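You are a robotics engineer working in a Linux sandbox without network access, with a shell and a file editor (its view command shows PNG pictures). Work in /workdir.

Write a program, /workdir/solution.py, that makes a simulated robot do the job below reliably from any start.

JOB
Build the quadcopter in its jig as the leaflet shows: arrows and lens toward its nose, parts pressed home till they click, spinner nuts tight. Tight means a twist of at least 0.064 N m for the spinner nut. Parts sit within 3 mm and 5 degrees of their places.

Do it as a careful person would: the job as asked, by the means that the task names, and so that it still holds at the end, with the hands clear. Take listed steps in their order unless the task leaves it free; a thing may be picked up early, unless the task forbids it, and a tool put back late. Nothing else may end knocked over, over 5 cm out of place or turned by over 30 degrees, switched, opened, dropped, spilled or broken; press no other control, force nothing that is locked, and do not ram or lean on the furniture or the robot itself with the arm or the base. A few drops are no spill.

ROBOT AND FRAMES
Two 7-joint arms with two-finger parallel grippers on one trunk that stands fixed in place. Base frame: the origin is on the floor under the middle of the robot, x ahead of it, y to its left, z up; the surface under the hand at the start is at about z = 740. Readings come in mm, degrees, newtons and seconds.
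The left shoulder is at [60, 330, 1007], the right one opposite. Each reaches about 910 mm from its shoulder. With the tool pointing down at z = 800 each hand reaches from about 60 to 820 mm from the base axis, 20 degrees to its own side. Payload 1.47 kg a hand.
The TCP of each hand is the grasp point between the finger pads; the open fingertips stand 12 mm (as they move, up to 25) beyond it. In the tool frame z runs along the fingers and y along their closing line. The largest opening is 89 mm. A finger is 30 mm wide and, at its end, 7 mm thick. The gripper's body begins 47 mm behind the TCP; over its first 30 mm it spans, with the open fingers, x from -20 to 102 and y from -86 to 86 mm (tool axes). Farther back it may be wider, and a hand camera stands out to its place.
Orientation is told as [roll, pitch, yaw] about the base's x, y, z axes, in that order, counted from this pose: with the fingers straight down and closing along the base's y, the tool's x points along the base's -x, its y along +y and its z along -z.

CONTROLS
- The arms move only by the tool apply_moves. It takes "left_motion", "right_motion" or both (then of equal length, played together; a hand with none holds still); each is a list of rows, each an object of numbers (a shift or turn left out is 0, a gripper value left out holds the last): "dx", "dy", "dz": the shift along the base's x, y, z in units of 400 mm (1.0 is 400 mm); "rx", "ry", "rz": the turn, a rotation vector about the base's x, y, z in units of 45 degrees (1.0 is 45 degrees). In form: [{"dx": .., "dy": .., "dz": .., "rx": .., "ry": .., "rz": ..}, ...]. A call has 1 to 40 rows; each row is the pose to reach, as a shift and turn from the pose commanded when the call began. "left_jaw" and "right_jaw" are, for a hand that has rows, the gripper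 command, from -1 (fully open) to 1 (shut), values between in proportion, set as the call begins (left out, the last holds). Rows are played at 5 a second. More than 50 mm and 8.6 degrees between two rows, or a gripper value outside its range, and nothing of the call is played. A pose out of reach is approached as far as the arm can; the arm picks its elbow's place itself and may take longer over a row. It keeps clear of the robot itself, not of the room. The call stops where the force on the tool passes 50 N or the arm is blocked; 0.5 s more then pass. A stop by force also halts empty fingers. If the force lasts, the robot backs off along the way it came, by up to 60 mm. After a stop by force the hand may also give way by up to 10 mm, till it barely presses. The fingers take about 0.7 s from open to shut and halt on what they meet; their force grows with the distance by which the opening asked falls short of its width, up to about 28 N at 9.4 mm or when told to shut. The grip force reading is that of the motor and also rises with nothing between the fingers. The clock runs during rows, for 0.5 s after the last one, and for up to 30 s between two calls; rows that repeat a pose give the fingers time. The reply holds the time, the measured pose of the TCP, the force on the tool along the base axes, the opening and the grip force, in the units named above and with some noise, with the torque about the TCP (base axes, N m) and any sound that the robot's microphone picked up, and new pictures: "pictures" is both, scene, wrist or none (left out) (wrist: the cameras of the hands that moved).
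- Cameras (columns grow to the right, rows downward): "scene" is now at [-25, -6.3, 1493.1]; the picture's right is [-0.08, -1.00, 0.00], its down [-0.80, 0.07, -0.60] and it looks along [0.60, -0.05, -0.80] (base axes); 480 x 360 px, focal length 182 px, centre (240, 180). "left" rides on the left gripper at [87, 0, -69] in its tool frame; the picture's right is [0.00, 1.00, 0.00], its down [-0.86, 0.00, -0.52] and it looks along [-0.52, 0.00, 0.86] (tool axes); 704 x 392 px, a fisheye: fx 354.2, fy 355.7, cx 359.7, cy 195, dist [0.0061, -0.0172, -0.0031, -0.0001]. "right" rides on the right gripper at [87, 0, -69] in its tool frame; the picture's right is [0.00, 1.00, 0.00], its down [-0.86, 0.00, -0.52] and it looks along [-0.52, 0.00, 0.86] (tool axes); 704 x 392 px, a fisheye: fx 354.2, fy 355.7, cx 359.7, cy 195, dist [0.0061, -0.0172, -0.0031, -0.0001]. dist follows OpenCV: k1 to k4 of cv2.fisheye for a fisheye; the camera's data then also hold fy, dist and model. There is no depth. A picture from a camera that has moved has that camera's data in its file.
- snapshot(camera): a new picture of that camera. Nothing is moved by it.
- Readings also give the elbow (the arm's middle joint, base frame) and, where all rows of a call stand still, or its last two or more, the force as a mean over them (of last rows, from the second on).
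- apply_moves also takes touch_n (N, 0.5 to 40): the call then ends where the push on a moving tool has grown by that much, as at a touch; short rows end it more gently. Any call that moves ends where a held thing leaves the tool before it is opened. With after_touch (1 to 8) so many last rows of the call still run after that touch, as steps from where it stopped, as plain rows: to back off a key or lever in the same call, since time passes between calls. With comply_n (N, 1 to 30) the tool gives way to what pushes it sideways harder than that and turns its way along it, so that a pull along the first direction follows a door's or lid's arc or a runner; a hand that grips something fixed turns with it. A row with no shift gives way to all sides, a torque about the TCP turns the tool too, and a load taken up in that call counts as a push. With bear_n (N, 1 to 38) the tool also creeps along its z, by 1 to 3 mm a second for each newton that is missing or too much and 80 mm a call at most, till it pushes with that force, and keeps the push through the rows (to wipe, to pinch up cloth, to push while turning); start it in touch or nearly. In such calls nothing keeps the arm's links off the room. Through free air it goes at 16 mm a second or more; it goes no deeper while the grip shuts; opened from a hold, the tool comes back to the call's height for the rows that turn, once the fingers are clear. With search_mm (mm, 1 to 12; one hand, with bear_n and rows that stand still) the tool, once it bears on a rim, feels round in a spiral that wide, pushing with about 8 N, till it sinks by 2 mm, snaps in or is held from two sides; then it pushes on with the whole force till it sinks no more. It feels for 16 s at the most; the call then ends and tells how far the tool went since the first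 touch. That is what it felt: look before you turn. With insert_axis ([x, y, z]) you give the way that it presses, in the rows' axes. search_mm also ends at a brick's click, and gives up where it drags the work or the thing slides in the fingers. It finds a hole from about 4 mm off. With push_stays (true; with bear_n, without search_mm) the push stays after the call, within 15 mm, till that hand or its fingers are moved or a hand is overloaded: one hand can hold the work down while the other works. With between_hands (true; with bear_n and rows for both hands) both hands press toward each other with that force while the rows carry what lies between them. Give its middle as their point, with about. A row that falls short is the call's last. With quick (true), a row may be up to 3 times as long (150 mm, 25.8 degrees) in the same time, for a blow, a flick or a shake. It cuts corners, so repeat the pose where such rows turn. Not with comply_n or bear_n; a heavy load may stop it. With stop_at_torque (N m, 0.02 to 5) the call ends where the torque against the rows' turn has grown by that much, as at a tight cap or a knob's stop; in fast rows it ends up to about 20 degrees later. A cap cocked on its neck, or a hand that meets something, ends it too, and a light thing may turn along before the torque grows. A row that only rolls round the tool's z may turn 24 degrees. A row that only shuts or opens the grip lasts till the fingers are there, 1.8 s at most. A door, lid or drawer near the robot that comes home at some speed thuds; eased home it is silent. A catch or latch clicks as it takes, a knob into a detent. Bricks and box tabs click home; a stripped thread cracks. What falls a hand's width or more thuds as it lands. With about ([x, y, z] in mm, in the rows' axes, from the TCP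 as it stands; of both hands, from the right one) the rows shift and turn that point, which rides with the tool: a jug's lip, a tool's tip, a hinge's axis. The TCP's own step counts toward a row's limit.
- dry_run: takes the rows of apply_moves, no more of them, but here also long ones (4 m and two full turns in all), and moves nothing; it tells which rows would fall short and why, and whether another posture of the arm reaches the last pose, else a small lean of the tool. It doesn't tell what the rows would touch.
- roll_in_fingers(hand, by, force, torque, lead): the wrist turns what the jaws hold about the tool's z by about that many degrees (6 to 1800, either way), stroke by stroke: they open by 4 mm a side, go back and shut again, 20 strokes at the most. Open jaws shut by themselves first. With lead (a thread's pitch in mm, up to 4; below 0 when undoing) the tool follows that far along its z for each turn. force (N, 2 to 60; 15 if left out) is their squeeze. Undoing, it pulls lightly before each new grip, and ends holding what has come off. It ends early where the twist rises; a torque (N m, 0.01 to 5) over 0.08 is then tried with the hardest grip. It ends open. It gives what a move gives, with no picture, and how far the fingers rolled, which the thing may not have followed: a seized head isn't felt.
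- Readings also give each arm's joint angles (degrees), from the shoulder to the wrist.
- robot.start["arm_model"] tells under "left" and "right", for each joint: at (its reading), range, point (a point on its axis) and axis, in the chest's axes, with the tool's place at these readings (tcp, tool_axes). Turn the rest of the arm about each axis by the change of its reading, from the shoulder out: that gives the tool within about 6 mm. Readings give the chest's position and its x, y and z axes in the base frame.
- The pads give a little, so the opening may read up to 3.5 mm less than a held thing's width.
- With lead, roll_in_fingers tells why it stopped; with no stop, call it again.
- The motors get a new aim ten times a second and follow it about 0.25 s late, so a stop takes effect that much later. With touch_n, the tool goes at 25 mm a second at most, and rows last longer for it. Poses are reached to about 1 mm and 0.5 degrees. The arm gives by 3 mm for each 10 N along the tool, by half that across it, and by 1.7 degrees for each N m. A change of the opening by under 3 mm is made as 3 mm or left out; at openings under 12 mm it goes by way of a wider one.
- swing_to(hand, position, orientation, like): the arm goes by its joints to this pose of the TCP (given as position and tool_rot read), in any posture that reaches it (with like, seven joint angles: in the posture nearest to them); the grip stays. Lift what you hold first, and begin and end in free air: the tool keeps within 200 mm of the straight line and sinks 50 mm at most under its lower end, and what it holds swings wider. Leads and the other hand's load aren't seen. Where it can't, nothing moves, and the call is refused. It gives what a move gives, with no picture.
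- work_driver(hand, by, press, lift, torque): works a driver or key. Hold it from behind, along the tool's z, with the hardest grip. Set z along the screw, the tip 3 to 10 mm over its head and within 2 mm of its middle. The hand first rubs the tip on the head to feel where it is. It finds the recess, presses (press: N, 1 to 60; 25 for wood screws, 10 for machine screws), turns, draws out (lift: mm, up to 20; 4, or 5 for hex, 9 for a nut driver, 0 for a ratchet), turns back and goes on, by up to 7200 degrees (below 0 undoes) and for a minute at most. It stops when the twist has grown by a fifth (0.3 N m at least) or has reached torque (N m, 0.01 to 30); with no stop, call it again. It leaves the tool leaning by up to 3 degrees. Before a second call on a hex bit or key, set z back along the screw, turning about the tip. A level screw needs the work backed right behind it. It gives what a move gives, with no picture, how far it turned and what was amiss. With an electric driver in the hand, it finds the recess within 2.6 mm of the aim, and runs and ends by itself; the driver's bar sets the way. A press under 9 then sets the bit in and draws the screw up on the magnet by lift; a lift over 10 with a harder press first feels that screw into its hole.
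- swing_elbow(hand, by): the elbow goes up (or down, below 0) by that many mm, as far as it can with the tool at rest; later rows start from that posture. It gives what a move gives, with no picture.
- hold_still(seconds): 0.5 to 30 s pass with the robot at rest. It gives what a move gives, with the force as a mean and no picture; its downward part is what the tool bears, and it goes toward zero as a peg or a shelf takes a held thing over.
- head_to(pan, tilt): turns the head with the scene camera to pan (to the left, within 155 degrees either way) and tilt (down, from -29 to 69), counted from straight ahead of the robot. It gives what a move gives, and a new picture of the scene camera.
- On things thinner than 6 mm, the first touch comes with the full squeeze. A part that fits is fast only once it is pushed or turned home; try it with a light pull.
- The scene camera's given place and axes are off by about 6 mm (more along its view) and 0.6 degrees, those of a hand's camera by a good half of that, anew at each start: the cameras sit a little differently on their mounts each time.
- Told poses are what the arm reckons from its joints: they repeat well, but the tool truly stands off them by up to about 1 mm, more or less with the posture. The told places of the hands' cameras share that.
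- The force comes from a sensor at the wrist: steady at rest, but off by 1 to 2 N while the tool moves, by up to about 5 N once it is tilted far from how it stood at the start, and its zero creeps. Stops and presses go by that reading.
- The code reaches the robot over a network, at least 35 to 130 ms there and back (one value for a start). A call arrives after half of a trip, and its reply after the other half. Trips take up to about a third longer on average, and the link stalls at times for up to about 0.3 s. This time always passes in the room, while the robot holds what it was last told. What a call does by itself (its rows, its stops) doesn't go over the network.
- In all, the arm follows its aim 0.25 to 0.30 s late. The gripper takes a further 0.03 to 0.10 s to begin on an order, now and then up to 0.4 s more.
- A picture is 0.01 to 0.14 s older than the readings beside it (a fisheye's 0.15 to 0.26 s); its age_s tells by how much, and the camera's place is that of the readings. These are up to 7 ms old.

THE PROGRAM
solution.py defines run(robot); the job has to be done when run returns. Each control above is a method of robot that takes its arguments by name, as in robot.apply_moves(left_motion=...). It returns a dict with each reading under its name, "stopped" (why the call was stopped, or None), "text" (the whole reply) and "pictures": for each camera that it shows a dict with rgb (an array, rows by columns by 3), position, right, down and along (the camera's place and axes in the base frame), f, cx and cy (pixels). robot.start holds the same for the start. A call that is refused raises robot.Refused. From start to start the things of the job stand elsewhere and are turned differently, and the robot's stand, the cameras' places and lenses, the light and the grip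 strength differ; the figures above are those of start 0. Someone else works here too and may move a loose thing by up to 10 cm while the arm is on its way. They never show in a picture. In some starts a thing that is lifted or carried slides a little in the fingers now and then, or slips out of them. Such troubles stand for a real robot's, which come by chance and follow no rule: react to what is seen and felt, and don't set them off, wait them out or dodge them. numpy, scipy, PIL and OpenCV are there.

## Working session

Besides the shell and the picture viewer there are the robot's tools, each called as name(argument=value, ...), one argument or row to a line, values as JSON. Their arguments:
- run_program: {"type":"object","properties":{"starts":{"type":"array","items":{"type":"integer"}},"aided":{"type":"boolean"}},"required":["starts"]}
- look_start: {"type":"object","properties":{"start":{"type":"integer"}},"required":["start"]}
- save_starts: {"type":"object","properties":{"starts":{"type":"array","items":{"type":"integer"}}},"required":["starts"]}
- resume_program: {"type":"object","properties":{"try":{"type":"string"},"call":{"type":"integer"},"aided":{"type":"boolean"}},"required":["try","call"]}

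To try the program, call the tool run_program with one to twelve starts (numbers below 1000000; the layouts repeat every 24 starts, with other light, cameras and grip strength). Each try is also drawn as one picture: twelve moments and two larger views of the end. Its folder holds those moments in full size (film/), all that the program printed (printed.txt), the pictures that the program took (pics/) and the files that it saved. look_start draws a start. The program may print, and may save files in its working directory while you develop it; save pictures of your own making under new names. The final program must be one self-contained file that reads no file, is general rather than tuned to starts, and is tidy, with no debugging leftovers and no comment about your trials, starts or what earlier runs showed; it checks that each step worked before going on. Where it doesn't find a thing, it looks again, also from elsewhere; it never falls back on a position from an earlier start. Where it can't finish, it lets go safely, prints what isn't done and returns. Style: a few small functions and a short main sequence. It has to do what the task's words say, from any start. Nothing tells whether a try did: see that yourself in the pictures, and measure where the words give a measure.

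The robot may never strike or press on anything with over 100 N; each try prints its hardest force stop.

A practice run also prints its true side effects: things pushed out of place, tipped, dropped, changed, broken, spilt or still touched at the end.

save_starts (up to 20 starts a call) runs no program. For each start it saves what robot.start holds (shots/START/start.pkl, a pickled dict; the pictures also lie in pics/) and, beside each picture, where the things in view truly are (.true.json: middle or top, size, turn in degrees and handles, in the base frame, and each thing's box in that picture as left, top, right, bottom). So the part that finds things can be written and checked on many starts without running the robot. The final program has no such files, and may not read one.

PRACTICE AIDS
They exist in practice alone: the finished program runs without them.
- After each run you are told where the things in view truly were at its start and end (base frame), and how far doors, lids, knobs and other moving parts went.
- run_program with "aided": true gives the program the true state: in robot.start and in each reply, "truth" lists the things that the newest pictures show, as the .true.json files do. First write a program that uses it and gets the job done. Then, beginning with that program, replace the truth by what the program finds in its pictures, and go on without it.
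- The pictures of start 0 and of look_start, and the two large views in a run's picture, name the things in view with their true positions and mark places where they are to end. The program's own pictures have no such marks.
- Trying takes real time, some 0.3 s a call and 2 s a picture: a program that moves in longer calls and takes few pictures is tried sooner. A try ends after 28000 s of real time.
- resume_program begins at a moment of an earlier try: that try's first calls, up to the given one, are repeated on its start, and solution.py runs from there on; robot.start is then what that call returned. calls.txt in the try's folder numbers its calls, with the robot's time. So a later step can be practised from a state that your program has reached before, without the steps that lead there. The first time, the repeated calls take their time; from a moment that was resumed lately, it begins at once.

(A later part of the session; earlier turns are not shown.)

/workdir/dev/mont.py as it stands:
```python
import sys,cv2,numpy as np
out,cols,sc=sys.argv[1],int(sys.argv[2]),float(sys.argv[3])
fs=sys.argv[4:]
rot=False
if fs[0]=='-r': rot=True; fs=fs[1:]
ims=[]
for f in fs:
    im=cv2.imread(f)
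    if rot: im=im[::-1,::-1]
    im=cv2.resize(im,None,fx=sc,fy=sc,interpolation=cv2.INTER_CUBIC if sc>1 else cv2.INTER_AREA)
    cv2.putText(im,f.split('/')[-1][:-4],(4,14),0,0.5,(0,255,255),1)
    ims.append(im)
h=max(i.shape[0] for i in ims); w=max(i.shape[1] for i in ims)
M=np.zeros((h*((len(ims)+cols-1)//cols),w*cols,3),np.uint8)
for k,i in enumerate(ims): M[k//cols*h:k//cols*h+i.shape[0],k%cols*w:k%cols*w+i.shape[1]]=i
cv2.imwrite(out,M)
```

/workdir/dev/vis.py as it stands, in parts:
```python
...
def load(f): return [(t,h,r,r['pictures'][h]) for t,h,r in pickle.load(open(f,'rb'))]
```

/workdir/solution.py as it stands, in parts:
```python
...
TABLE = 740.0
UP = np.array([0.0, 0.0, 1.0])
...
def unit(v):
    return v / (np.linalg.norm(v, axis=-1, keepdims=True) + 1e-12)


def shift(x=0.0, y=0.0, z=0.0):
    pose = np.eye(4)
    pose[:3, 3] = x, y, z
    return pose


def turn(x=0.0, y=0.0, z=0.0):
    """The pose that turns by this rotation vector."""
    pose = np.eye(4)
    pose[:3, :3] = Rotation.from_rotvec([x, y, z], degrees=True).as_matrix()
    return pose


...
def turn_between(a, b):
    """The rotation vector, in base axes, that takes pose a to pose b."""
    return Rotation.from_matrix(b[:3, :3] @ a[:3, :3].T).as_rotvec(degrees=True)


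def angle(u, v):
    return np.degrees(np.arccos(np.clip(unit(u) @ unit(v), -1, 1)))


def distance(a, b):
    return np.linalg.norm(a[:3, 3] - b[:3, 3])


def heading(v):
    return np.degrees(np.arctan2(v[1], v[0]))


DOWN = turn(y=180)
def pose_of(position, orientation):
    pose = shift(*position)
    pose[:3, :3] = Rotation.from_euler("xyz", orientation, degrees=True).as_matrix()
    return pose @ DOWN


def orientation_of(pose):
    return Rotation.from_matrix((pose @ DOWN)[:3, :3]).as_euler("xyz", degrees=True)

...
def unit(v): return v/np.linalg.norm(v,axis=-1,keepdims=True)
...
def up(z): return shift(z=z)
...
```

View /workdir/start0/pics/000_scene.png

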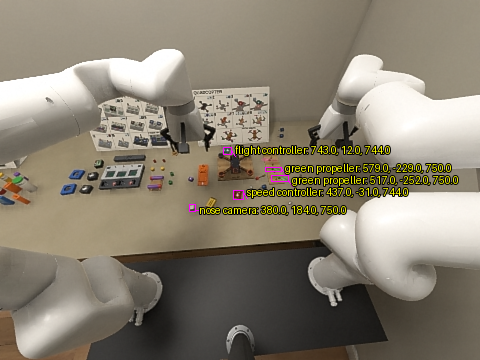

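```bash
cd /workdir; ls v; ls runs/008_start1 runs/008_start1/film; cat solution.py | tail -60; ls shots/1 shots/1/pics; cat shots/1/pics/000_scene.true.json | head -60
```

```text
a.png
b.png
scene0.png
scene1.png
runs/008_start1:
calls.txt
ex4.pkl
film
film.png
pics
printed.txt
solution.py

runs/008_start1/film:
00_0s.png
01_18s.png
02_30s.png
03_50s.png
04_64s.png
05_81s.png
06_92s.png
07_110s.png
08_126s.png
09_148s.png
10_164s.png
11_188s.png
    def snap(s,h,tag=''):
        t=time.time()
        s.r.hold_still(seconds=0.5)
        s.last=s.r.snapshot(camera=h); s.log.append((tag,h,s.last)); print('snap',tag,round(time.time()-t,1)); return s.last['pictures'][h]
    def save(s,name): pickle.dump(s.log,open(name,'wb'))
def ext(w): return 25.3-55+np.sqrt(55**2-((w-18)/2)**2)
def P4(h,side): T=np.eye(4); T[:3,3]=h.cmd[side][0]; T[:3,:3]=h.cmd[side][1]; return T
def go(h,side,T,**k):
    r=h.go(side,T[:3,3],T[:3,:3],**k)
    ex=[l for l in r['text'].split('\n') if not l.startswith(('left','right','clock','chest','head','stopped'))]
    if ex: print('    TEXT',ex)
    return r
def sw(h,side,T): return h.swing(side,T[:3,3],T[:3,:3])
def jaw(h,side,w): return go(h,side,P4(h,side),jaw=1-2*w/89,hold=4)
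def up(z): return shift(z=z)
def lying_grasp(centre,head,mid,s0,t,w):
    a=np.array([np.cos(np.radians(head)),np.sin(np.radians(head)),0]); t=np.radians(t)
    part=np.eye(4); part[:3,2]=a; part[:3,0]=UP; part[:3,1]=np.cross(a,UP); part[:3,3]=np.array(centre)-a*mid
    T=np.eye(4); T[:3,2]=-np.cos(t)*UP-np.sin(t)*a; T[:3,0]=a*np.cos(t)-UP*np.sin(t); T[:3,1]=np.cross(T[:3,2],T[:3,0])
    tip=part[:3,3]+a*s0; tip[2]=741.5+15.5*np.sin(t); T[:3,3]=tip-T[:3,2]*ext(w)
    return part,T
def stand(h,side,centre,head,mid,s0,t,w,lean,at,yaw):
    part,T=lying_grasp(centre,head,mid,s0,t,w)
    sw(h,side,up(90)@T); jaw(h,side,w+14); go(h,side,up(15)@T); go(h,side,T,step=8,touch_n=5); jaw(h,side,0); go(h,side,up(90)@T); h.snap(side,'held')
    G=inverse(part)@T
    Q=shift(*at,740.3)@turn(z=yaw)@turn(y=-(90-t-lean))@G
    Q=up(w/2*np.sin(np.radians(90-t-lean)))@Q
    go(h,side,up(90)@Q)
    go(h,side,up(10)@Q); go(h,side,up(-3)@Q,step=2,touch_n=2); jaw(h,side,w+14); h.snap(side,'set'); go(h,side,P4(h,side)@shift(z=-30)); go(h,side,up(90)@P4(h,side))

def via(h,side,T):
    """joint-interpolated path fed as rows"""
    A=P4(h,side); rv=turn_between(A,T)
    go(h,side,T,hold=2)
def run(robot):
    h=H(robot); J=shift(664.7,-30.4,740)@turn(z=180); s='left'
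    for f in (10,16,22,30):
        go(h,s,P4(h,s),bear_n=f,hold=8); h.sync(s)
    print(h.last['text'])
    go(h,s,up(3)@P4(h,s),step=0.5,hold=2,touch_n=10)
    jaw(h,s,50); go(h,s,up(90)@P4(h,s)); h.swing('left',[400,330,1000],rmat([0,0,180]))
    s='right'
    stand(h,s,(452,-98,752),256,18,15,30,24,60,(380,-150),120)
    go(h,s,pose_of([400,-250,900],[0,0,70]))
    stand(h,s,(479,-322,748),-116,9.5,16.5,10,16,68,(380,-220),120)
    go(h,s,pose_of([400,-200,860],[0,0,90]));  h.snap(s,'stood')
    for t in h.last['truth']:
        if t['centre'][0]<420: print(t)
    c=[t['centre'] for t in h.last['truth'] if t['name']=='brushless motor' and t['tilt']<5][0]
    T=pose_of([c[0],c[1],740+8+25.3],[0,0,180])
    go(h,s,up(60)@T); jaw(h,s,38); go(h,s,T,step=15,touch_n=5); jaw(h,s,0); go(h,s,up(90)@T)
    Q=pose_of([664.7-66,-30.4-74,768+8+25.3],[0,0,180]); go(h,s,up(70)@Q); go(h,s,up(15)@Q,hold=3); h.snap(s,'motor_hover')
    for dx,dy in ((2,0),(1,0),(-1,0),(-2,0),(0,2),(0,1),(0,-1),(0,-2),(0,0)):
        go(h,s,shift(dx,dy,9)@Q,hold=2); go(h,s,shift(dx,dy,2)@Q,step=1,touch_n=4); go(h,s,shift(dx,dy,9)@Q)
    go(h,s,up(-3)@Q,step=1,touch_n=4)
    for f in (10,16,22,30):
        go(h,s,P4(h,s),bear_n=f,hold=8); h.sync(s)
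    go(h,s,up(3)@P4(h,s),step=0.5,hold=2,touch_n=10)
    jaw(h,s,36); go(h,s,up(60)@P4(h,s)); h.snap(s,'motor_in')
    h.save('ex4.pkl')
shots/1:
pics
start.pkl

shots/1/pics:
000_left.json
000_left.png
000_left.true.json
000_right.json
000_right.png
000_right.true.json
000_scene.json
000_scene.png
000_scene.true.json
{"time_s": 0.0, "things": [{"name": "green propeller", "centre": [579.0, -243.0, 753.0], "size": [89.0, 13.0, 8.0], "yaw": -102.0, "tilt": 89, "foot_top_z": [746.0, 759.0], "box": [268, 171, 287, 174]}, {"name": "pink propeller", "centre": [686.0, -240.0, 750.0], "size": [89.0, 13.0, 8.0], "yaw": -105.0, "tilt": 180, "foot_top_z": [746.0, 754.0], "box": [264, 155, 281, 158]}, {"name": "green propeller", "centre": [632.0, -215.0, 750.0], "size": [89.0, 13.0, 8.0], "yaw": -91.0, "tilt": 0, "foot_top_z": [746.0, 754.0], "box": [260, 164, 279, 167]}, {"name": "pink propeller", "centre": [710.0, -235.0, 760.0], "size": [89.0, 13.0, 8.0], "yaw": -85.0, "tilt": 0, "foot_top_z": [756.0, 764.0], "box": [262, 151, 279, 154]}, {"name": "speed controller", "centre": [691.0, 248.0, 744.0], "size": [40.0, 40.0, 8.0], "yaw": -160.0, "tilt": 0, "foot_top_z": [740.0, 748.0], "box": [168, 159, 179, 168]}, {"name": "brushless motor", "centre": [452.0, -98.0, 752.0], "size": [24.0, 24.0, 36.0], "yaw": 166.0, "tilt": 90, "foot_top_z": [738.0, 766.0], "box": [246, 195, 254, 201]}, {"name": "spinner nut", "centre": [479.0, -322.0, 748.0], "size": [16.0, 16.0, 19.0], "yaw": -116.0, "tilt": 90, "foot_top_z": [740.0, 756.0]}, {"name": "brushless motor", "centre": [768.0, -407.0, 752.0], "size": [24.0, 24.0, 36.0], "yaw": -64.0, "tilt": 90, "foot_top_z": [738.0, 766.0]}, {"name": "spinner nut", "centre": [487.0, -185.0, 748.0], "size": [16.0, 16.0, 19.0], "yaw": -100.0, "tilt": 90, "foot_top_z":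 [740.0, 756.0]}, {"name": "brushless motor", "centre": [766.0, -157.0, 752.0], "size": [24.0, 24.0, 36.0], "yaw": -141.0, "tilt": 90, "foot_top_z": [738.0, 766.0]}, {"name": "spinner nut", "centre": [787.0, -335.0, 748.0], "size": [16.0, 16.0, 19.0], "yaw": -20.0, "tilt": 90, "foot_top_z": [740.0, 756.0]}, {"name": "brushless motor", "centre": [705.0, -390.0, 752.0], "size": [24.0, 24.0, 36.0], "yaw": 1.0, "tilt": 90, "foot_top_z": [738.0, 766.0]}, {"name": "spinner nut", "centre": [751.0, -283.0, 748.0], "size": [16.0, 16.0, 19.0], "yaw": -80.0, "tilt": 90, "foot_top_z": [738.0, 757.0]}, {"name": "flight controller", "centre": [412.0, 143.0, 744.0], "size": [40.0, 40.0, 8.0], "yaw": 38.0, "tilt": 0, "foot_top_z": [740.0, 748.0], "box": [186, 206, 200, 219]}, {"name": "nose camera", "centre": [740.0, 131.0, 750.0], "size": [19.0, 27.0, 21.0], "yaw": -131.0, "tilt": 0, "foot_top_z": [740.0, 761.0]}, {"name": "radio receiver", "centre": [593.0, 260.0, 749.0], "size": [18.0, 22.0, 18.0], "yaw": -70.0, "tilt": 0, "foot_top_z": [740.0, 758.0]}]}
```

```bash
cd /workdir; python dev/mont.py v/a.png 2 1 shots/1/pics/000_left.png shots/1/pics/000_right.png shots/5/pics/000_left.png shots/5/pics/000_right.png; ls runs/005_start1/pics | head -70; python - <<'E'
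import pickle
s=pickle.load(open('shots/1/start.pkl','rb'))
print(s.keys()); print(s['arm_model']['left']); print({k:v for k,v in s['pictures']['left'].items() if k!='rgb'}); print({k:v for k,v in s['pictures']['scene'].items() if k!='rgb'})
E
```

```text
000_left.json
000_left.png
000_right.json
000_right.png
000_scene.json
000_scene.png
010_left.json
010_left.png
016_left.json
016_left.png
022_left.json
022_left.png
028_left.json
028_left.png
034_left.json
034_left.png
040_left.json
040_left.png
046_left.json
046_left.png
052_left.json
052_left.png
058_left.json
058_left.png
064_left.json
064_left.png
070_left.json
070_left.png
076_left.json
076_left.png
082_left.json
082_left.png
088_left.json
088_left.png
094_left.json
094_left.png
100_left.json
100_left.png
106_left.json
106_left.png
112_left.json
112_left.png
118_left.json
118_left.png
124_left.json
124_left.png
129_left.json
129_left.png
138_right.json
138_right.png
143_right.json
143_right.png
149_right.json
149_right.png
155_right.json
155_right.png
160_right.json
160_right.png
166_right.json
166_right.png
171_right.json
171_right.png
177_right.json
177_right.png
183_right.json
183_right.png
188_right.json
188_right.png
194_right.json
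194_right.png
dict_keys(['stopped', 'text', 'clock', 'left_position', 'left_tool_rot', 'left_ft_force', 'left_moment', 'left_grip_width', 'left_finger_force', 'left_joint angles', 'left_elbow', 'right_position', 'right_tool_rot', 'right_ft_force', 'right_moment', 'right_grip_width', 'right_finger_force', 'right_joint angles', 'right_elbow', 'chest position', 'chest axes', 'head pan, tilt', 'pictures', 'arm_model'])
{'at': [39.32, -16.12, -14.61, 121.32, -4.16, 74.35, -153.6], 'range': [[-175.0, 175.0], [-116.0, 118.0], [-175.0, 175.0], [-3.0, 181.0], [-175.0, 175.0], [-95.0, 178.0], [-175.0, 175.0]], 'point': [[60.0, 330.0, 0.0], [60.0, 330.0, 0.0], [-2.9, 381.5, 281.5], [43.2, 360.9, 295.6], [359.8, 210.1, 277.6], [359.8, 210.1, 277.6], [427.9, 176.3, 180.5]], 'axis': [[0.0, 0.0, -1.0], [0.6337, 0.7736, 0.0], [0.2148, -0.1759, -0.9607], [0.4257, 0.9021, -0.07], [-0.8625, 0.428, 0.2699], [0.4444, 0.8958, -0.0003], [0.0004, 0.0001, 1.0]], 'slides': [False, False, False, False, False, False, False], 'tcp': [427.8, 176.2, 30.7], 'tool_axes': [[-1.0, -0.0003, 0.0004], [-0.0003, 1.0, -0.0001], [-0.0004, -0.0001, -1.0]]}
{'position': array([ 340.7,  175.8, 1106.5]), 'right': array([-4.e-04,  1.e+00,  2.e-04]), 'down': array([8.564e-01, 3.000e-04, 5.164e-01]), 'along': array([ 5.164e-01,  4.000e-04, -8.564e-01]), 'f': 354.2, 'cx': 359.7, 'cy': 195.0, 'fy': 355.7, 'dist': array([ 0.0061, -0.0172, -0.0031, -0.0001]), 'model': 'fisheye', 'age_s': 0.197}
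{'position': array([ -23.2,   -7.7, 1495.4]), 'right': array([-0.0975, -0.9952,  0.    ]), 'down': array([-0.7801,  0.0764, -0.6209]), 'along': array([ 0.618 , -0.0605, -0.7839]), 'f': 204.8, 'cx': 240.0, 'cy': 180.0, 'age_s': 0.099}
```

View /workdir/v/a.png

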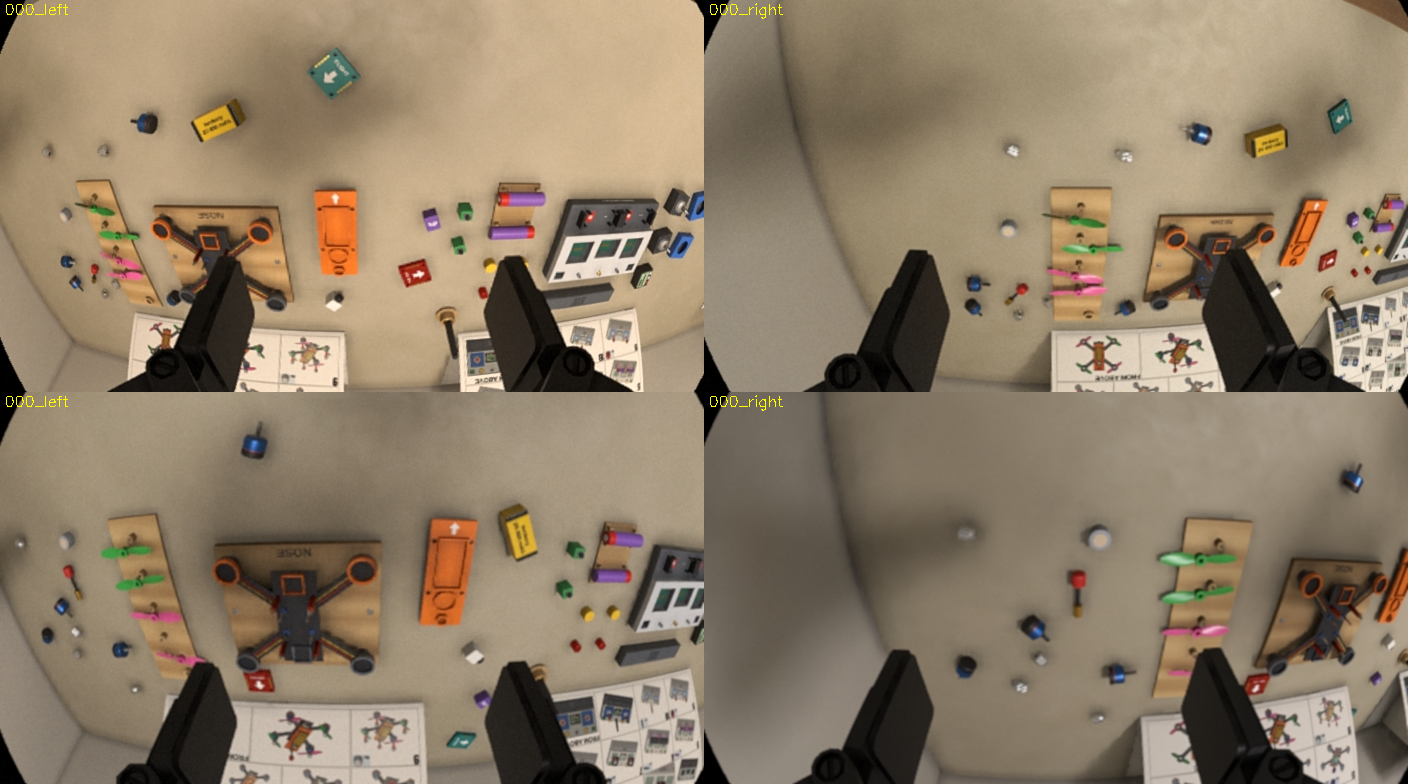

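```bash
cd /workdir; cat dev/summ.py | head -30; python - <<'E'
import json,glob,numpy as np,collections
for s in range(24):
    T={}
    for c in ('scene','left','right'):
        for t in json.load(open(f'shots/{s}/pics/000_{c}.true.json'))['things']: T[(t['name'],tuple(t['centre']))]=t
    d=[t for t in T.values() if 'deck' in t['name']]
    if not d: print(s,'no deck',len(T)); continue
    j=np.array(d[0]['centre'][:2])-[-49,170]
    cups=[j+[a,b] for a in(-66,66) for b in(-74,74)]
    print(s,j,len(T),[int(min(np.hypot(c[0]-60,c[1]-y) for y in(330,-330))) for c in cups], d[0]['yaw'])
E
```

```text
import json,glob,pickle,sys
for s in range(24):
    T={}
    try:
        for c in ('scene','left','right'):
            for t in json.load(open(f'shots/{s}/pics/000_{c}.true.json'))['things']:
                T[(t['name'],tuple(t['centre']))]=t
    except Exception as e: continue
    d=pickle.load(open(f'shots/{s}/start.pkl','rb'))
    print('==',s,d['left_position'],d['right_position'],d['chest position'])
    for k in sorted(T):
        t=T[k]; print('   ',t['name'][:12].ljust(12),[int(v) for v in t['centre']],int(t['yaw']),t['tilt'], {a:b for a,b in t.items() if a not in('name','centre','yaw','tilt','box','size','foot_top_z')} or '')
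0 no deck 16
1 no deck 16
2 no deck 16
3 no deck 16
4 no deck 16
5 no deck 16
6 [615.  70.] 16 [587, 523, 701, 648] -90.0
7 no deck 16
8 no deck 16
9 no deck 16
10 no deck 16
11 no deck 16
12 [615. 120.] 16 [565, 507, 682, 635] -90.0
13 no deck 16
14 [665.  20.] 16 [605, 588, 725, 711] -90.0
15 [615. -80.] 16 [519, 586, 645, 700] -90.0
16 no deck 16
17 no deck 16
18 no deck 16
19 no deck 16
20 no deck 16
21 no deck 16
22 no deck 16
23 no deck 16
```

```bash
cd /workdir; cat > src/30_arm.py <<'E'


# ---------------------------------------------------------------- arms

SHOULDERS = {"left": np.array([60.0, 330.0, 1007.0]), "right": np.array([60.0, -330.0, 1007.0])}
UPPER_ARM, FOREARM, WRIST = (52.5, 293.0), (77.5, 342.5), (76.0, 246.8)
FULL_OPENING = 89.0
CRUISE = TABLE + 185
OUTWARD = turn(z=180) @ DOWN


class Setback(Exception):
    """A step did not work; the message says how."""


def dot(u, v):
    return (u * v).sum(-1, keepdims=True)


def joint_angles(side, poses):
    """The joint angles for tool poses, with the elbow straight up, and how much reach is left over."""
    x, z, target = poses[..., :3, 0], poses[..., :3, 2], poses[..., :3, 3] - SHOULDERS[side]
    upper, lower = np.hypot(*UPPER_ARM), np.hypot(*FOREARM)
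    forearm = unit(target)
    for _ in range(12):
        across = unit(forearm - dot(forearm, z) * z)
        wrist = target - WRIST[1] * z - WRIST[0] * across
        span = np.sqrt(dot(wrist, wrist))
        pan, slope = np.arctan2(wrist[..., 1:2], wrist[..., :1]), np.arccos(wrist[..., 2:] / span)
        bends = [np.arccos(np.clip((a * a + span * span - b * b) / (2 * a * span), -1, 1))
                 for a, b in ((upper, lower), (lower, upper))]
        first, second = slope - bends[0] - np.arctan2(*UPPER_ARM), slope + bends[1] + np.arctan2(*FOREARM)
        forearm = np.concatenate([np.sin(second) * np.cos(pan), np.sin(second) * np.sin(pan), np.cos(second)], -1)
    level = np.concatenate([-np.sin(pan), np.cos(pan), 0 * pan], -1)
    hinge, hand = unit(np.cross(forearm, z)), -1 if side == "left" else 1
    twist = np.arctan2(dot(np.cross(level, hinge), forearm), dot(level, hinge))
    roll = np.arctan2(dot(np.cross(across, x), z), dot(across, x))
    angles = [hand * pan, first, 0 * pan, second - first, hand * twist, np.arccos(dot(forearm, z)), hand * roll]
    return np.degrees(np.concatenate(angles, -1)), upper + lower - span[..., 0]


def reaches(side, poses):
    angles, spare = joint_angles(side, poses)
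    return (spare > 6) & (spare < 400) & (angles[..., 5] > 22) & (abs(angles[..., 6]) < 155)


def polar(side, pose):
    """A tool pose as bearing and distance from the shoulder, height, lean (two values) and roll."""
    offset = pose[:3, 3] - SHOULDERS[side]
    local = turn(z=-heading(offset)) @ pose
    lean = unit(np.cross(-UP, local[:3, 2])) * angle(-UP, local[:3, 2])
    roll = heading((turn(*-lean) @ local)[:3, 0])
    return np.array([heading(offset), np.hypot(*offset[:2]), offset[2], lean[0], lean[1], roll])


def from_polar(side, bearing, radius, height, lean_x, lean_y, roll):
    place = shift(*SHOULDERS[side]) @ turn(z=bearing) @ shift(radius, 0, height)
    return place @ turn(lean_x, lean_y) @ turn(z=roll) @ OUTWARD


def steps(a, b, pace):
    """Poses on the straight way from a to b, a row apart."""
    twist, way = turn_between(a, b), b[:3, 3] - a[:3, 3]
    n = int(max(np.linalg.norm(way) / pace, np.linalg.norm(twist) / 8)) + 1
    start = shift(*-a[:3, 3]) @ a
    return [shift(*a[:3, 3] + way * k / n) @ turn(*twist * k / n) @ start for k in range(1, n + 1)]


def raised(pose, by):
    return shift(z=by) @ pose


def fingertips(opening):
    """How far the fingertips stand beyond the TCP at this opening."""
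    return np.sqrt(55 ** 2 - ((opening - 18) / 2) ** 2) - 29.7


class Hand:
    """One arm with its gripper and camera."""

    def __init__(self, robot, side):
        self.robot, self.side = robot, side
        self.mount = np.eye(4)
        self.aim = np.eye(4)
        self.note(robot.start)

    def note(self, reply):
        read = lambda name: np.array(reply[f"{self.side}_{name}"])
        self.pose = pose_of(read("position"), read("tool_rot"))
        self.opening, self.force, self.moment = float(read("grip_width")), read("ft_force"), read("moment")
        self.angles = read("joint angles")
        self.stopped, self.text = reply["stopped"], reply["text"]
        if self.stopped or distance(self.pose, self.aim) > 3 or np.linalg.norm(turn_between(self.pose, self.aim)) > 2:
            self.aim = self.pose

    def play(self, poses, opening=None, **options):
        """One call of apply_moves through these poses."""
        rows = [np.r_[(pose[:3, 3] - self.aim[:3, 3]) / 400, turn_between(self.aim, pose) / 45] for pose in poses]
        options[self.side + "_motion"] = [dict(zip(("dx", "dy", "dz", "rx", "ry", "rz"), row.tolist())) for row in rows]
        if opening is not None:
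            options[self.side + "_jaw"] = float(np.clip(1 - 2 * opening / FULL_OPENING, -1, 1))
        reply = self.robot.apply_moves(**options)
        self.aim = poses[-1]
        self.note(reply)

    def move(self, *goals, pace=45, rest=0, **options):
        """Moves through free air, by straight ways between the goals."""
        poses = [pose for a, b in zip((self.aim, *goals), goals) for pose in steps(a, b, pace)] + [goals[-1]] * rest
        for first in range(0, len(poses), 40):
            self.play(poses[first:first + 40], **options)
            if self.stopped:
                raise Setback(f"the {self.side} arm was stopped: {self.stopped}")

    def travel(self, goal, height=CRUISE, **options):
        """Goes up, round the shoulder and down to the goal."""
        ends = [raised(pose, max(0, height - pose[2, 3])) for pose in (self.aim, goal)]
        a, b = (polar(self.side, pose) for pose in ends)
        n = int(max(distance(*ends) / 40, abs(b - a)[3:].max() / 6.5, np.linalg.norm(turn_between(*ends)) / 6.5)) + 2
        self.move(*[from_polar(self.side, *values) for values in np.linspace(a, b, n)], goal, **options)

    def settle(self, goal):
        """Comes to rest at the goal, as exactly as the readings allow."""
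        self.move(goal, pace=15, rest=2)
        for _ in range(3):
            miss = goal[:3, 3] - self.pose[:3, 3]
            if np.linalg.norm(miss) < 0.3:
                break
            self.move(shift(*miss) @ self.aim, rest=1)

    def grip(self, opening):
        self.play([self.aim] * 3, opening=opening)

    def feel(self, goal, force=3, pace=2):
        """Moves toward the goal until the tool touches something, and tells whether it did."""
        self.play(steps(self.aim, goal, max(pace, distance(self.aim, goal) / 39)), touch_n=force)
        return bool(self.stopped)

    def unwind(self, goal):
        """Goes to the goal by the joints, into the posture with the elbow straight up."""
        like = joint_angles(self.side, goal)[0]
        reply = self.robot.swing_to(hand=self.side, position=goal[:3, 3].tolist(),
                                    orientation=orientation_of(goal).tolist(), like=like.tolist())
        self.aim = goal
        self.note(reply)
E
cat > dev/build.sh <<'E'
#!/bin/bash
# build.sh [extra files...] : concatenates src and the given dev files into solution.py
cd /workdir; cat src/*.py "$@" > solution.py; python -c "import ast;ast.parse(open('solution.py').read())"; wc -l solution.py
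E
chmod +x dev/build.sh
cat > dev/x_survey.py <<'E'

import pickle, time
np.set_printoptions(precision=2,suppress=True,linewidth=200)
def overhead(x,y,z,yaw=0,tilt=31):
    return shift(x,y,TABLE+z)@turn(z=yaw)@turn(y=-tilt)@OUTWARD@shift(-86.7,0,68.8)
def run(robot):
    t0=time.time(); log=[]
    H=[Hand(robot,s) for s in ('left','right')]
    for h in H:
        sg=1 if h.side=='left' else -1
        h.unwind(overhead(450,330*sg,400))
    for h in H:
        sg=1 if h.side=='left' else -1
        for x,y in ((450,330),(770,330),(770,70),(450,70)):
            h.travel(overhead(x,y*sg,400),rest=3,opening=89)
            r=robot.snapshot(camera=h.side)
            log.append((h.side,h.pose,h.opening,r['pictures'][h.side],r.get('truth')))
        h.travel(overhead(450,330*sg,400))
        print(h.angles,joint_angles(h.side,h.pose))
    pickle.dump(log,open('survey.pkl','wb'))
    print('real',t0%10000,time.time()-t0,h.text.split('\n')[0])
E
dev/build.sh dev/x_survey.py; python - <<'E'
exec(open('/workdir/solution.py').read())
for x,y in ((450,330),(770,330),(770,70),(450,70)):
    p=overhead(x,y,400); print(p[:3,3],p[:3,2],joint_angles('left',p),reaches('left',p),polar('left',p),abs(from_polar('left',*polar('left',p))-p).max())
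E
```

```text
359 solution.py
[ 411.12  330.   1036.37] [ 0.52  0.   -0.86] (array([  0.  , -50.15,  -0.  , 157.19,  -0.  ,  41.96,  -0.  ]), np.float64(392.0139860552645)) True [  0.   351.12  29.37   0.   -31.    -0.  ] 1.9528823003156504e-12
[ 731.12  330.   1036.37] [ 0.52  0.   -0.86] (array([ 0.  , 16.51, -0.  , 96.77, -0.  , 35.71, -0.  ]), np.float64(129.18707683430262)) True [  0.   671.12  29.37   0.   -31.    -0.  ] 1.9528823003156504e-12
[ 731.12   70.   1036.37] [ 0.52  0.   -0.86] (array([ 24.07,  28.44,  -0.  ,  78.32, -17.04,  45.78,  33.02]), np.float64(73.86228022020714)) True [-21.18 719.72  29.37  11.2  -28.91  21.18] 1.952771278013188e-12
[ 411.12   70.   1036.37] [ 0.52  0.   -0.86] (array([ 44.99, -24.1 ,  -0.  , 137.77, -29.68,  47.33,  61.72]), np.float64(296.646311722406)) True [-36.52 436.9   29.37  18.45 -24.91  36.52] 1.9526602557107253e-12
```

run_program(
  starts=[0,1,2,3],
  aided=true,
)

```text
start 0: the program ran to its end; ended at 37 s after 20 calls; force stops 0; side effects: none; picture: runs/009_start0/film.png
truly, at the start (base frame, mm): green propeller middle [517.0, -252.0, 750.0], turned -115.0 degrees; pink propeller middle [714.0, -222.0, 753.0], turned -64.0 degrees; green propeller middle [579.0, -229.0, 750.0], turned -105.0 degrees; pink propeller middle [644.0, -223.0, 750.0], turned -101.0 degrees; speed controller middle [437.0, -31.0, 744.0], turned -105.0 degrees; brushless motor middle [891.0, -339.0, 752.0], turned 12.0 degrees; spinner nut middle [523.0, -365.0, 748.0], turned -16.0 degrees; brushless motor middle [463.0, -156.0, 752.0], turned 15.0 degrees; spinner nut middle [368.0, -271.0, 748.0], turned 131.0 degrees; brushless motor middle [693.0, -411.0, 752.0], turned 0.0 degrees; spinner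 nut middle [716.0, -329.0, 748.0], turned -146.0 degrees; brushless motor middle [833.0, -324.0, 752.0], turned 7.0 degrees; spinner nut middle [472.0, -100.0, 748.0], turned 7.0 degrees; flight controller middle [743.0, 12.0, 744.0], turned -14.0 degrees; nose camera middle [380.0, 184.0, 750.0], turned 96.0 degrees; radio receiver middle [544.0, 201.0, 749.0], turned -25.0 degrees
truly, at the end (base frame, mm): green propeller middle [517.0, -252.0, 750.0], turned -115.0 degrees; pink propeller middle [714.0, -222.0, 753.0], turned -64.0 degrees; green propeller middle [579.0, -229.0, 750.0], turned -105.0 degrees; pink propeller middle [644.0, -223.0, 750.0], turned -101.0 degrees; speed controller middle [437.0, -31.0, 744.0], turned -105.0 degrees; brushless motor middle [891.0, -339.0, 752.0], turned 12.0 degrees; spinner nut middle [523.0, -365.0, 748.0], turned -16.0 degrees; brushless motor middle [463.0, -156.0, 752.0], turned 15.0 degrees; spinner nut middle [368.0, -271.0, 748.0], turned 131.0 degrees; brushless motor middle [693.0, -411.0, 752.0], turned 0.0 degrees; spinner nut middle [716.0, -329.0, 748.0], turned -146.0 degrees; brushless motor middle [833.0, -324.0, 752.0], turned 7.0 degrees; spinner nut middle [472.0, -100.0, 748.0], turned 7.0 degrees; flight controller middle [743.0, 12.0, 744.0], turned -14.0 degrees; nose camera middle [380.0, 184.0, 750.0], turned 96.0 degrees; radio receiver middle [544.0, 201.0, 749.0], turned -25.0 degrees
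[ 26.9 -54.2 -22.7 155.8 -30.4  47.8  23.1] (array([ -0.15, -50.19,   0.  , 157.19,   0.48,  42.2 ,  -0.41]), np.float64(392.00770944311387))
[ 26.8 -54.1 -22.4 155.7 -30.6  47.8  23.4] (array([  0.04, -50.19,   0.  , 157.15,  -0.03,  42.14,   0.06]), np.float64(391.80152630924965))
real 9978.050058841705 21.280165910720825 clock: 37.2

start 1: the program ran to its end; ended at 37 s after 20 calls; force stops 0; side effects: none; picture: runs/009_start1/film.png
truly, at the start (base frame, mm): green propeller middle [579.0, -243.0, 753.0], turned -102.0 degrees; pink propeller middle [686.0, -240.0, 750.0], turned -105.0 degrees; green propeller middle [632.0, -215.0, 750.0], turned -91.0 degrees; pink propeller middle [710.0, -235.0, 760.0], turned -85.0 degrees; speed controller middle [691.0, 248.0, 744.0], turned -160.0 degrees; brushless motor middle [452.0, -98.0, 752.0], turned 166.0 degrees; spinner nut middle [479.0, -322.0, 748.0], turned -116.0 degrees; brushless motor middle [768.0, -407.0, 752.0], turned -64.0 degrees; spinner nut middle [487.0, -185.0, 748.0], turned -100.0 degrees; brushless motor middle [766.0, -157.0, 752.0], turned -141.0 degrees; spinner nut middle [787.0, -335.0, 748.0], turned -20.0 degrees; brushless motor middle [705.0, -390.0, 752.0], turned 1.0 degrees; spinner nut middle [751.0, -283.0, 748.0], turned -80.0 degrees; flight controller middle [412.0, 143.0, 744.0], turned 38.0 degrees; nose camera middle [740.0, 131.0, 750.0], turned -131.0 degrees; radio receiver middle [593.0, 260.0, 749.0], turned -70.0 degrees
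truly, at the end (base frame, mm): green propeller middle [579.0, -243.0, 753.0], turned -102.0 degrees; pink propeller middle [686.0, -240.0, 750.0], turned -105.0 degrees; green propeller middle [632.0, -215.0, 750.0], turned -91.0 degrees; pink propeller middle [710.0, -235.0, 760.0], turned -85.0 degrees; speed controller middle [691.0, 248.0, 744.0], turned -160.0 degrees; brushless motor middle [452.0, -98.0, 752.0], turned 166.0 degrees; spinner nut middle [479.0, -322.0, 748.0], turned -116.0 degrees; brushless motor middle [768.0, -407.0, 752.0], turned -64.0 degrees; spinner nut middle [487.0, -185.0, 748.0], turned -100.0 degrees; brushless motor middle [766.0, -157.0, 752.0], turned -141.0 degrees; spinner nut middle [787.0, -335.0, 748.0], turned -20.0 degrees; brushless motor middle [705.0, -390.0, 752.0], turned 1.0 degrees; spinner nut middle [751.0, -283.0, 748.0], turned -80.0 degrees; flight controller middle [412.0, 143.0, 744.0], turned 38.0 degrees; nose camera middle [740.0, 131.0, 750.0], turned -131.0 degrees; radio receiver middle [593.0, 260.0, 749.0], turned -70.0 degrees
[ 26.9 -54.  -22.7 155.5 -30.4  47.8  23. ] (array([ -0.19, -49.99,   0.  , 156.95,   0.52,  42.24,  -0.65]), np.float64(390.80125940542393))
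[ 26.2 -54.  -22.  155.9 -30.   47.4  23.1] (array([  0.04, -50.28,   0.  , 157.34,   0.04,  41.94,   0.26]), np.float64(392.7873125789079))
real 9978.433861494064 21.35177516937256 clock: 36.5

start 2: the program ran to its end; ended at 36 s after 20 calls; force stops 0; side effects: none; picture: runs/009_start2/film.png
truly, at the start (base frame, mm): green propeller middle [579.0, -292.0, 750.0], turned -120.0 degrees; pink propeller middle [647.0, -291.0, 750.0], turned -93.0 degrees; green propeller middle [610.0, -285.0, 760.0], turned -88.0 degrees; pink propeller middle [729.0, -297.0, 750.0], turned -96.0 degrees; speed controller middle [508.0, -59.0, 744.0], turned 128.0 degrees; brushless motor middle [403.0, -262.0, 752.0], turned 92.0 degrees; spinner nut middle [540.0, -372.0, 748.0], turned 32.0 degrees; brushless motor middle [536.0, -139.0, 752.0], turned -83.0 degrees; spinner nut middle [718.0, -450.0, 748.0], turned 125.0 degrees; brushless motor middle [751.0, -390.0, 752.0], turned -68.0 degrees; spinner nut middle [883.0, -413.0, 748.0], turned 178.0 degrees; brushless motor middle [803.0, -516.0, 752.0], turned -144.0 degrees; spinner nut middle [812.0, -365.0, 748.0], turned -20.0 degrees; flight controller middle [650.0, 179.0, 744.0], turned 118.0 degrees; nose camera middle [749.0, 55.0, 750.0], turned 148.0 degrees; radio receiver middle [544.0, 211.0, 749.0], turned 28.0 degrees
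truly, at the end (base frame, mm): green propeller middle [579.0, -292.0, 750.0], turned -120.0 degrees; pink propeller middle [647.0, -291.0, 750.0], turned -93.0 degrees; green propeller middle [610.0, -285.0, 760.0], turned -88.0 degrees; pink propeller middle [729.0, -297.0, 750.0], turned -96.0 degrees; speed controller middle [508.0, -59.0, 744.0], turned 128.0 degrees; brushless motor middle [403.0, -262.0, 752.0], turned 92.0 degrees; spinner nut middle [540.0, -372.0, 748.0], turned 32.0 degrees; brushless motor middle [536.0, -139.0, 752.0], turned -83.0 degrees; spinner nut middle [718.0, -450.0, 748.0], turned 125.0 degrees; brushless motor middle [751.0, -390.0, 752.0], turned -68.0 degrees; spinner nut middle [883.0, -413.0, 748.0], turned 178.0 degrees; brushless motor middle [803.0, -516.0, 752.0], turned -144.0 degrees; spinner nut middle [812.0, -365.0, 748.0], turned -20.0 degrees; flight controller middle [650.0, 179.0, 744.0], turned 118.0 degrees; nose camera middle [749.0, 55.0, 750.0], turned 148.0 degrees; radio receiver middle [544.0, 211.0, 749.0], turned 28.0 degrees
[ 26.5 -53.9 -22.2 155.8 -30.5  47.6  23.1] (array([  0.03, -50.15,  -0.  , 157.28,  -0.32,  41.97,   0.1 ]), np.float64(392.4494836034668))
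[ 26.2 -53.7 -22.1 155.7 -29.7  47.5  22.5] (array([ -0.05, -50.  ,  -0.  , 157.07,   0.26,  42.13,  -0.33]), np.float64(391.4172834069881))
real 9978.33640408516 21.090515851974487 clock: 36.4

start 3: the program crashed; ended at 37 s after 20 calls; force stops 0; side effects: none; picture: runs/009_start3/film.png
truly, at the start (base frame, mm): green propeller middle [527.0, -84.0, 753.0], turned -98.0 degrees; pink propeller middle [623.0, -85.0, 750.0], turned -94.0 degrees; green propeller middle [557.0, -64.0, 750.0], turned -122.0 degrees; pink propeller middle [678.0, -82.0, 753.0], turned -70.0 degrees; speed controller middle [443.0, 207.0, 744.0], turned 8.0 degrees; brushless motor middle [403.0, 118.0, 752.0], turned 103.0 degrees; spinner nut middle [720.0, -303.0, 748.0], turned 75.0 degrees; brushless motor middle [602.0, -364.0, 752.0], turned 145.0 degrees; spinner nut middle [704.0, -185.0, 748.0], turned -12.0 degrees; brushless motor middle [421.0, -148.0, 752.0], turned 39.0 degrees; spinner nut middle [464.0, -318.0, 748.0], turned -50.0 degrees; brushless motor middle [565.0, -253.0, 752.0], turned 150.0 degrees; spinner nut middle [727.0, 134.0, 748.0], turned 107.0 degrees; flight controller middle [809.0, 381.0, 744.0], turned -157.0 degrees; nose camera middle [682.0, 317.0, 750.0], turned -112.0 degrees; radio receiver middle [634.0, 409.0, 749.0], turned -75.0 degrees
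truly, at the end (base frame, mm): green propeller middle [527.0, -84.0, 753.0], turned -98.0 degrees; pink propeller middle [623.0, -85.0, 750.0], turned -94.0 degrees; green propeller middle [557.0, -64.0, 750.0], turned -122.0 degrees; pink propeller middle [678.0, -82.0, 753.0], turned -70.0 degrees; speed controller middle [443.0, 207.0, 744.0], turned 8.0 degrees; brushless motor middle [403.0, 118.0, 752.0], turned 103.0 degrees; spinner nut middle [720.0, -303.0, 748.0], turned 75.0 degrees; brushless motor middle [602.0, -364.0, 752.0], turned 145.0 degrees; spinner nut middle [704.0, -185.0, 748.0], turned -12.0 degrees; brushless motor middle [421.0, -148.0, 752.0], turned 39.0 degrees; spinner nut middle [464.0, -318.0, 748.0], turned -50.0 degrees; brushless motor middle [565.0, -253.0, 752.0], turned 150.0 degrees; spinner nut middle [727.0, 134.0, 748.0], turned 107.0 degrees; flight controller middle [809.0, 381.0, 744.0], turned -157.0 degrees; nose camera middle [682.0, 317.0, 750.0], turned -112.0 degrees; radio receiver middle [634.0, 409.0, 749.0], turned -75.0 degrees
[ 26.9 -54.  -22.5 155.7 -30.7  47.8  23.4] (array([  0.09, -50.16,  -0.  , 157.18,  -0.14,  42.07,   0.1 ]), np.float64(391.97557502183804))
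Traceback (most recent call last):
  File "solution.py", line 356, in run
    h.travel(overhead(450,330*sg,400))
    ~~~~~~~~^^^^^^^^^^^^^^^^^^^^^^^^^^
  File "solution.py", line 313, in travel
    self.move(*[from_polar(self.side, *values) for values in np.linspace(a, b, n)], goal, **options)
    ~~~~~~~~~^^^^^^^^^^^^^^^^^^^^^^^^^^^^^^^^^^^^^^^^^^^^^^^^^^^^^^^^^^^^^^^^^^^^^^^^^^^^^^^^^^^^^^^
  File "solution.py", line 306, in move
    raise Setback(f"the {self.side} arm was stopped: {self.stopped}")
<run_path>.Setback: the right arm was stopped: stopped in row 4 (right hand): the arm was blocked (forearm on something outside); the commanded pose is now the measured one
```

```bash
ls /workdir/runs
```

```text
002_start1
004_start1
005_start1
006_start1
007_start1
008_start1
009_start0
009_start1
009_start2
009_start3
```

```bash
cd /workdir; ls runs/009_start0/pics | tr '\n' ' '; python dev/mont.py v/a.png 2 1 $(ls runs/009_start2/pics/0*_{left,right}.png | grep -v 000_ | sort)
```

```text
000_left.json 000_left.png 000_right.json 000_right.png 000_scene.json 000_scene.png 005_left.json 005_left.png 008_left.json 008_left.png 010_left.json 010_left.png 013_left.json 013_left.png 016_right.json 016_right.png 019_right.json 019_right.png 021_right.json 021_right.png 024_right.json 024_right.png 
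```

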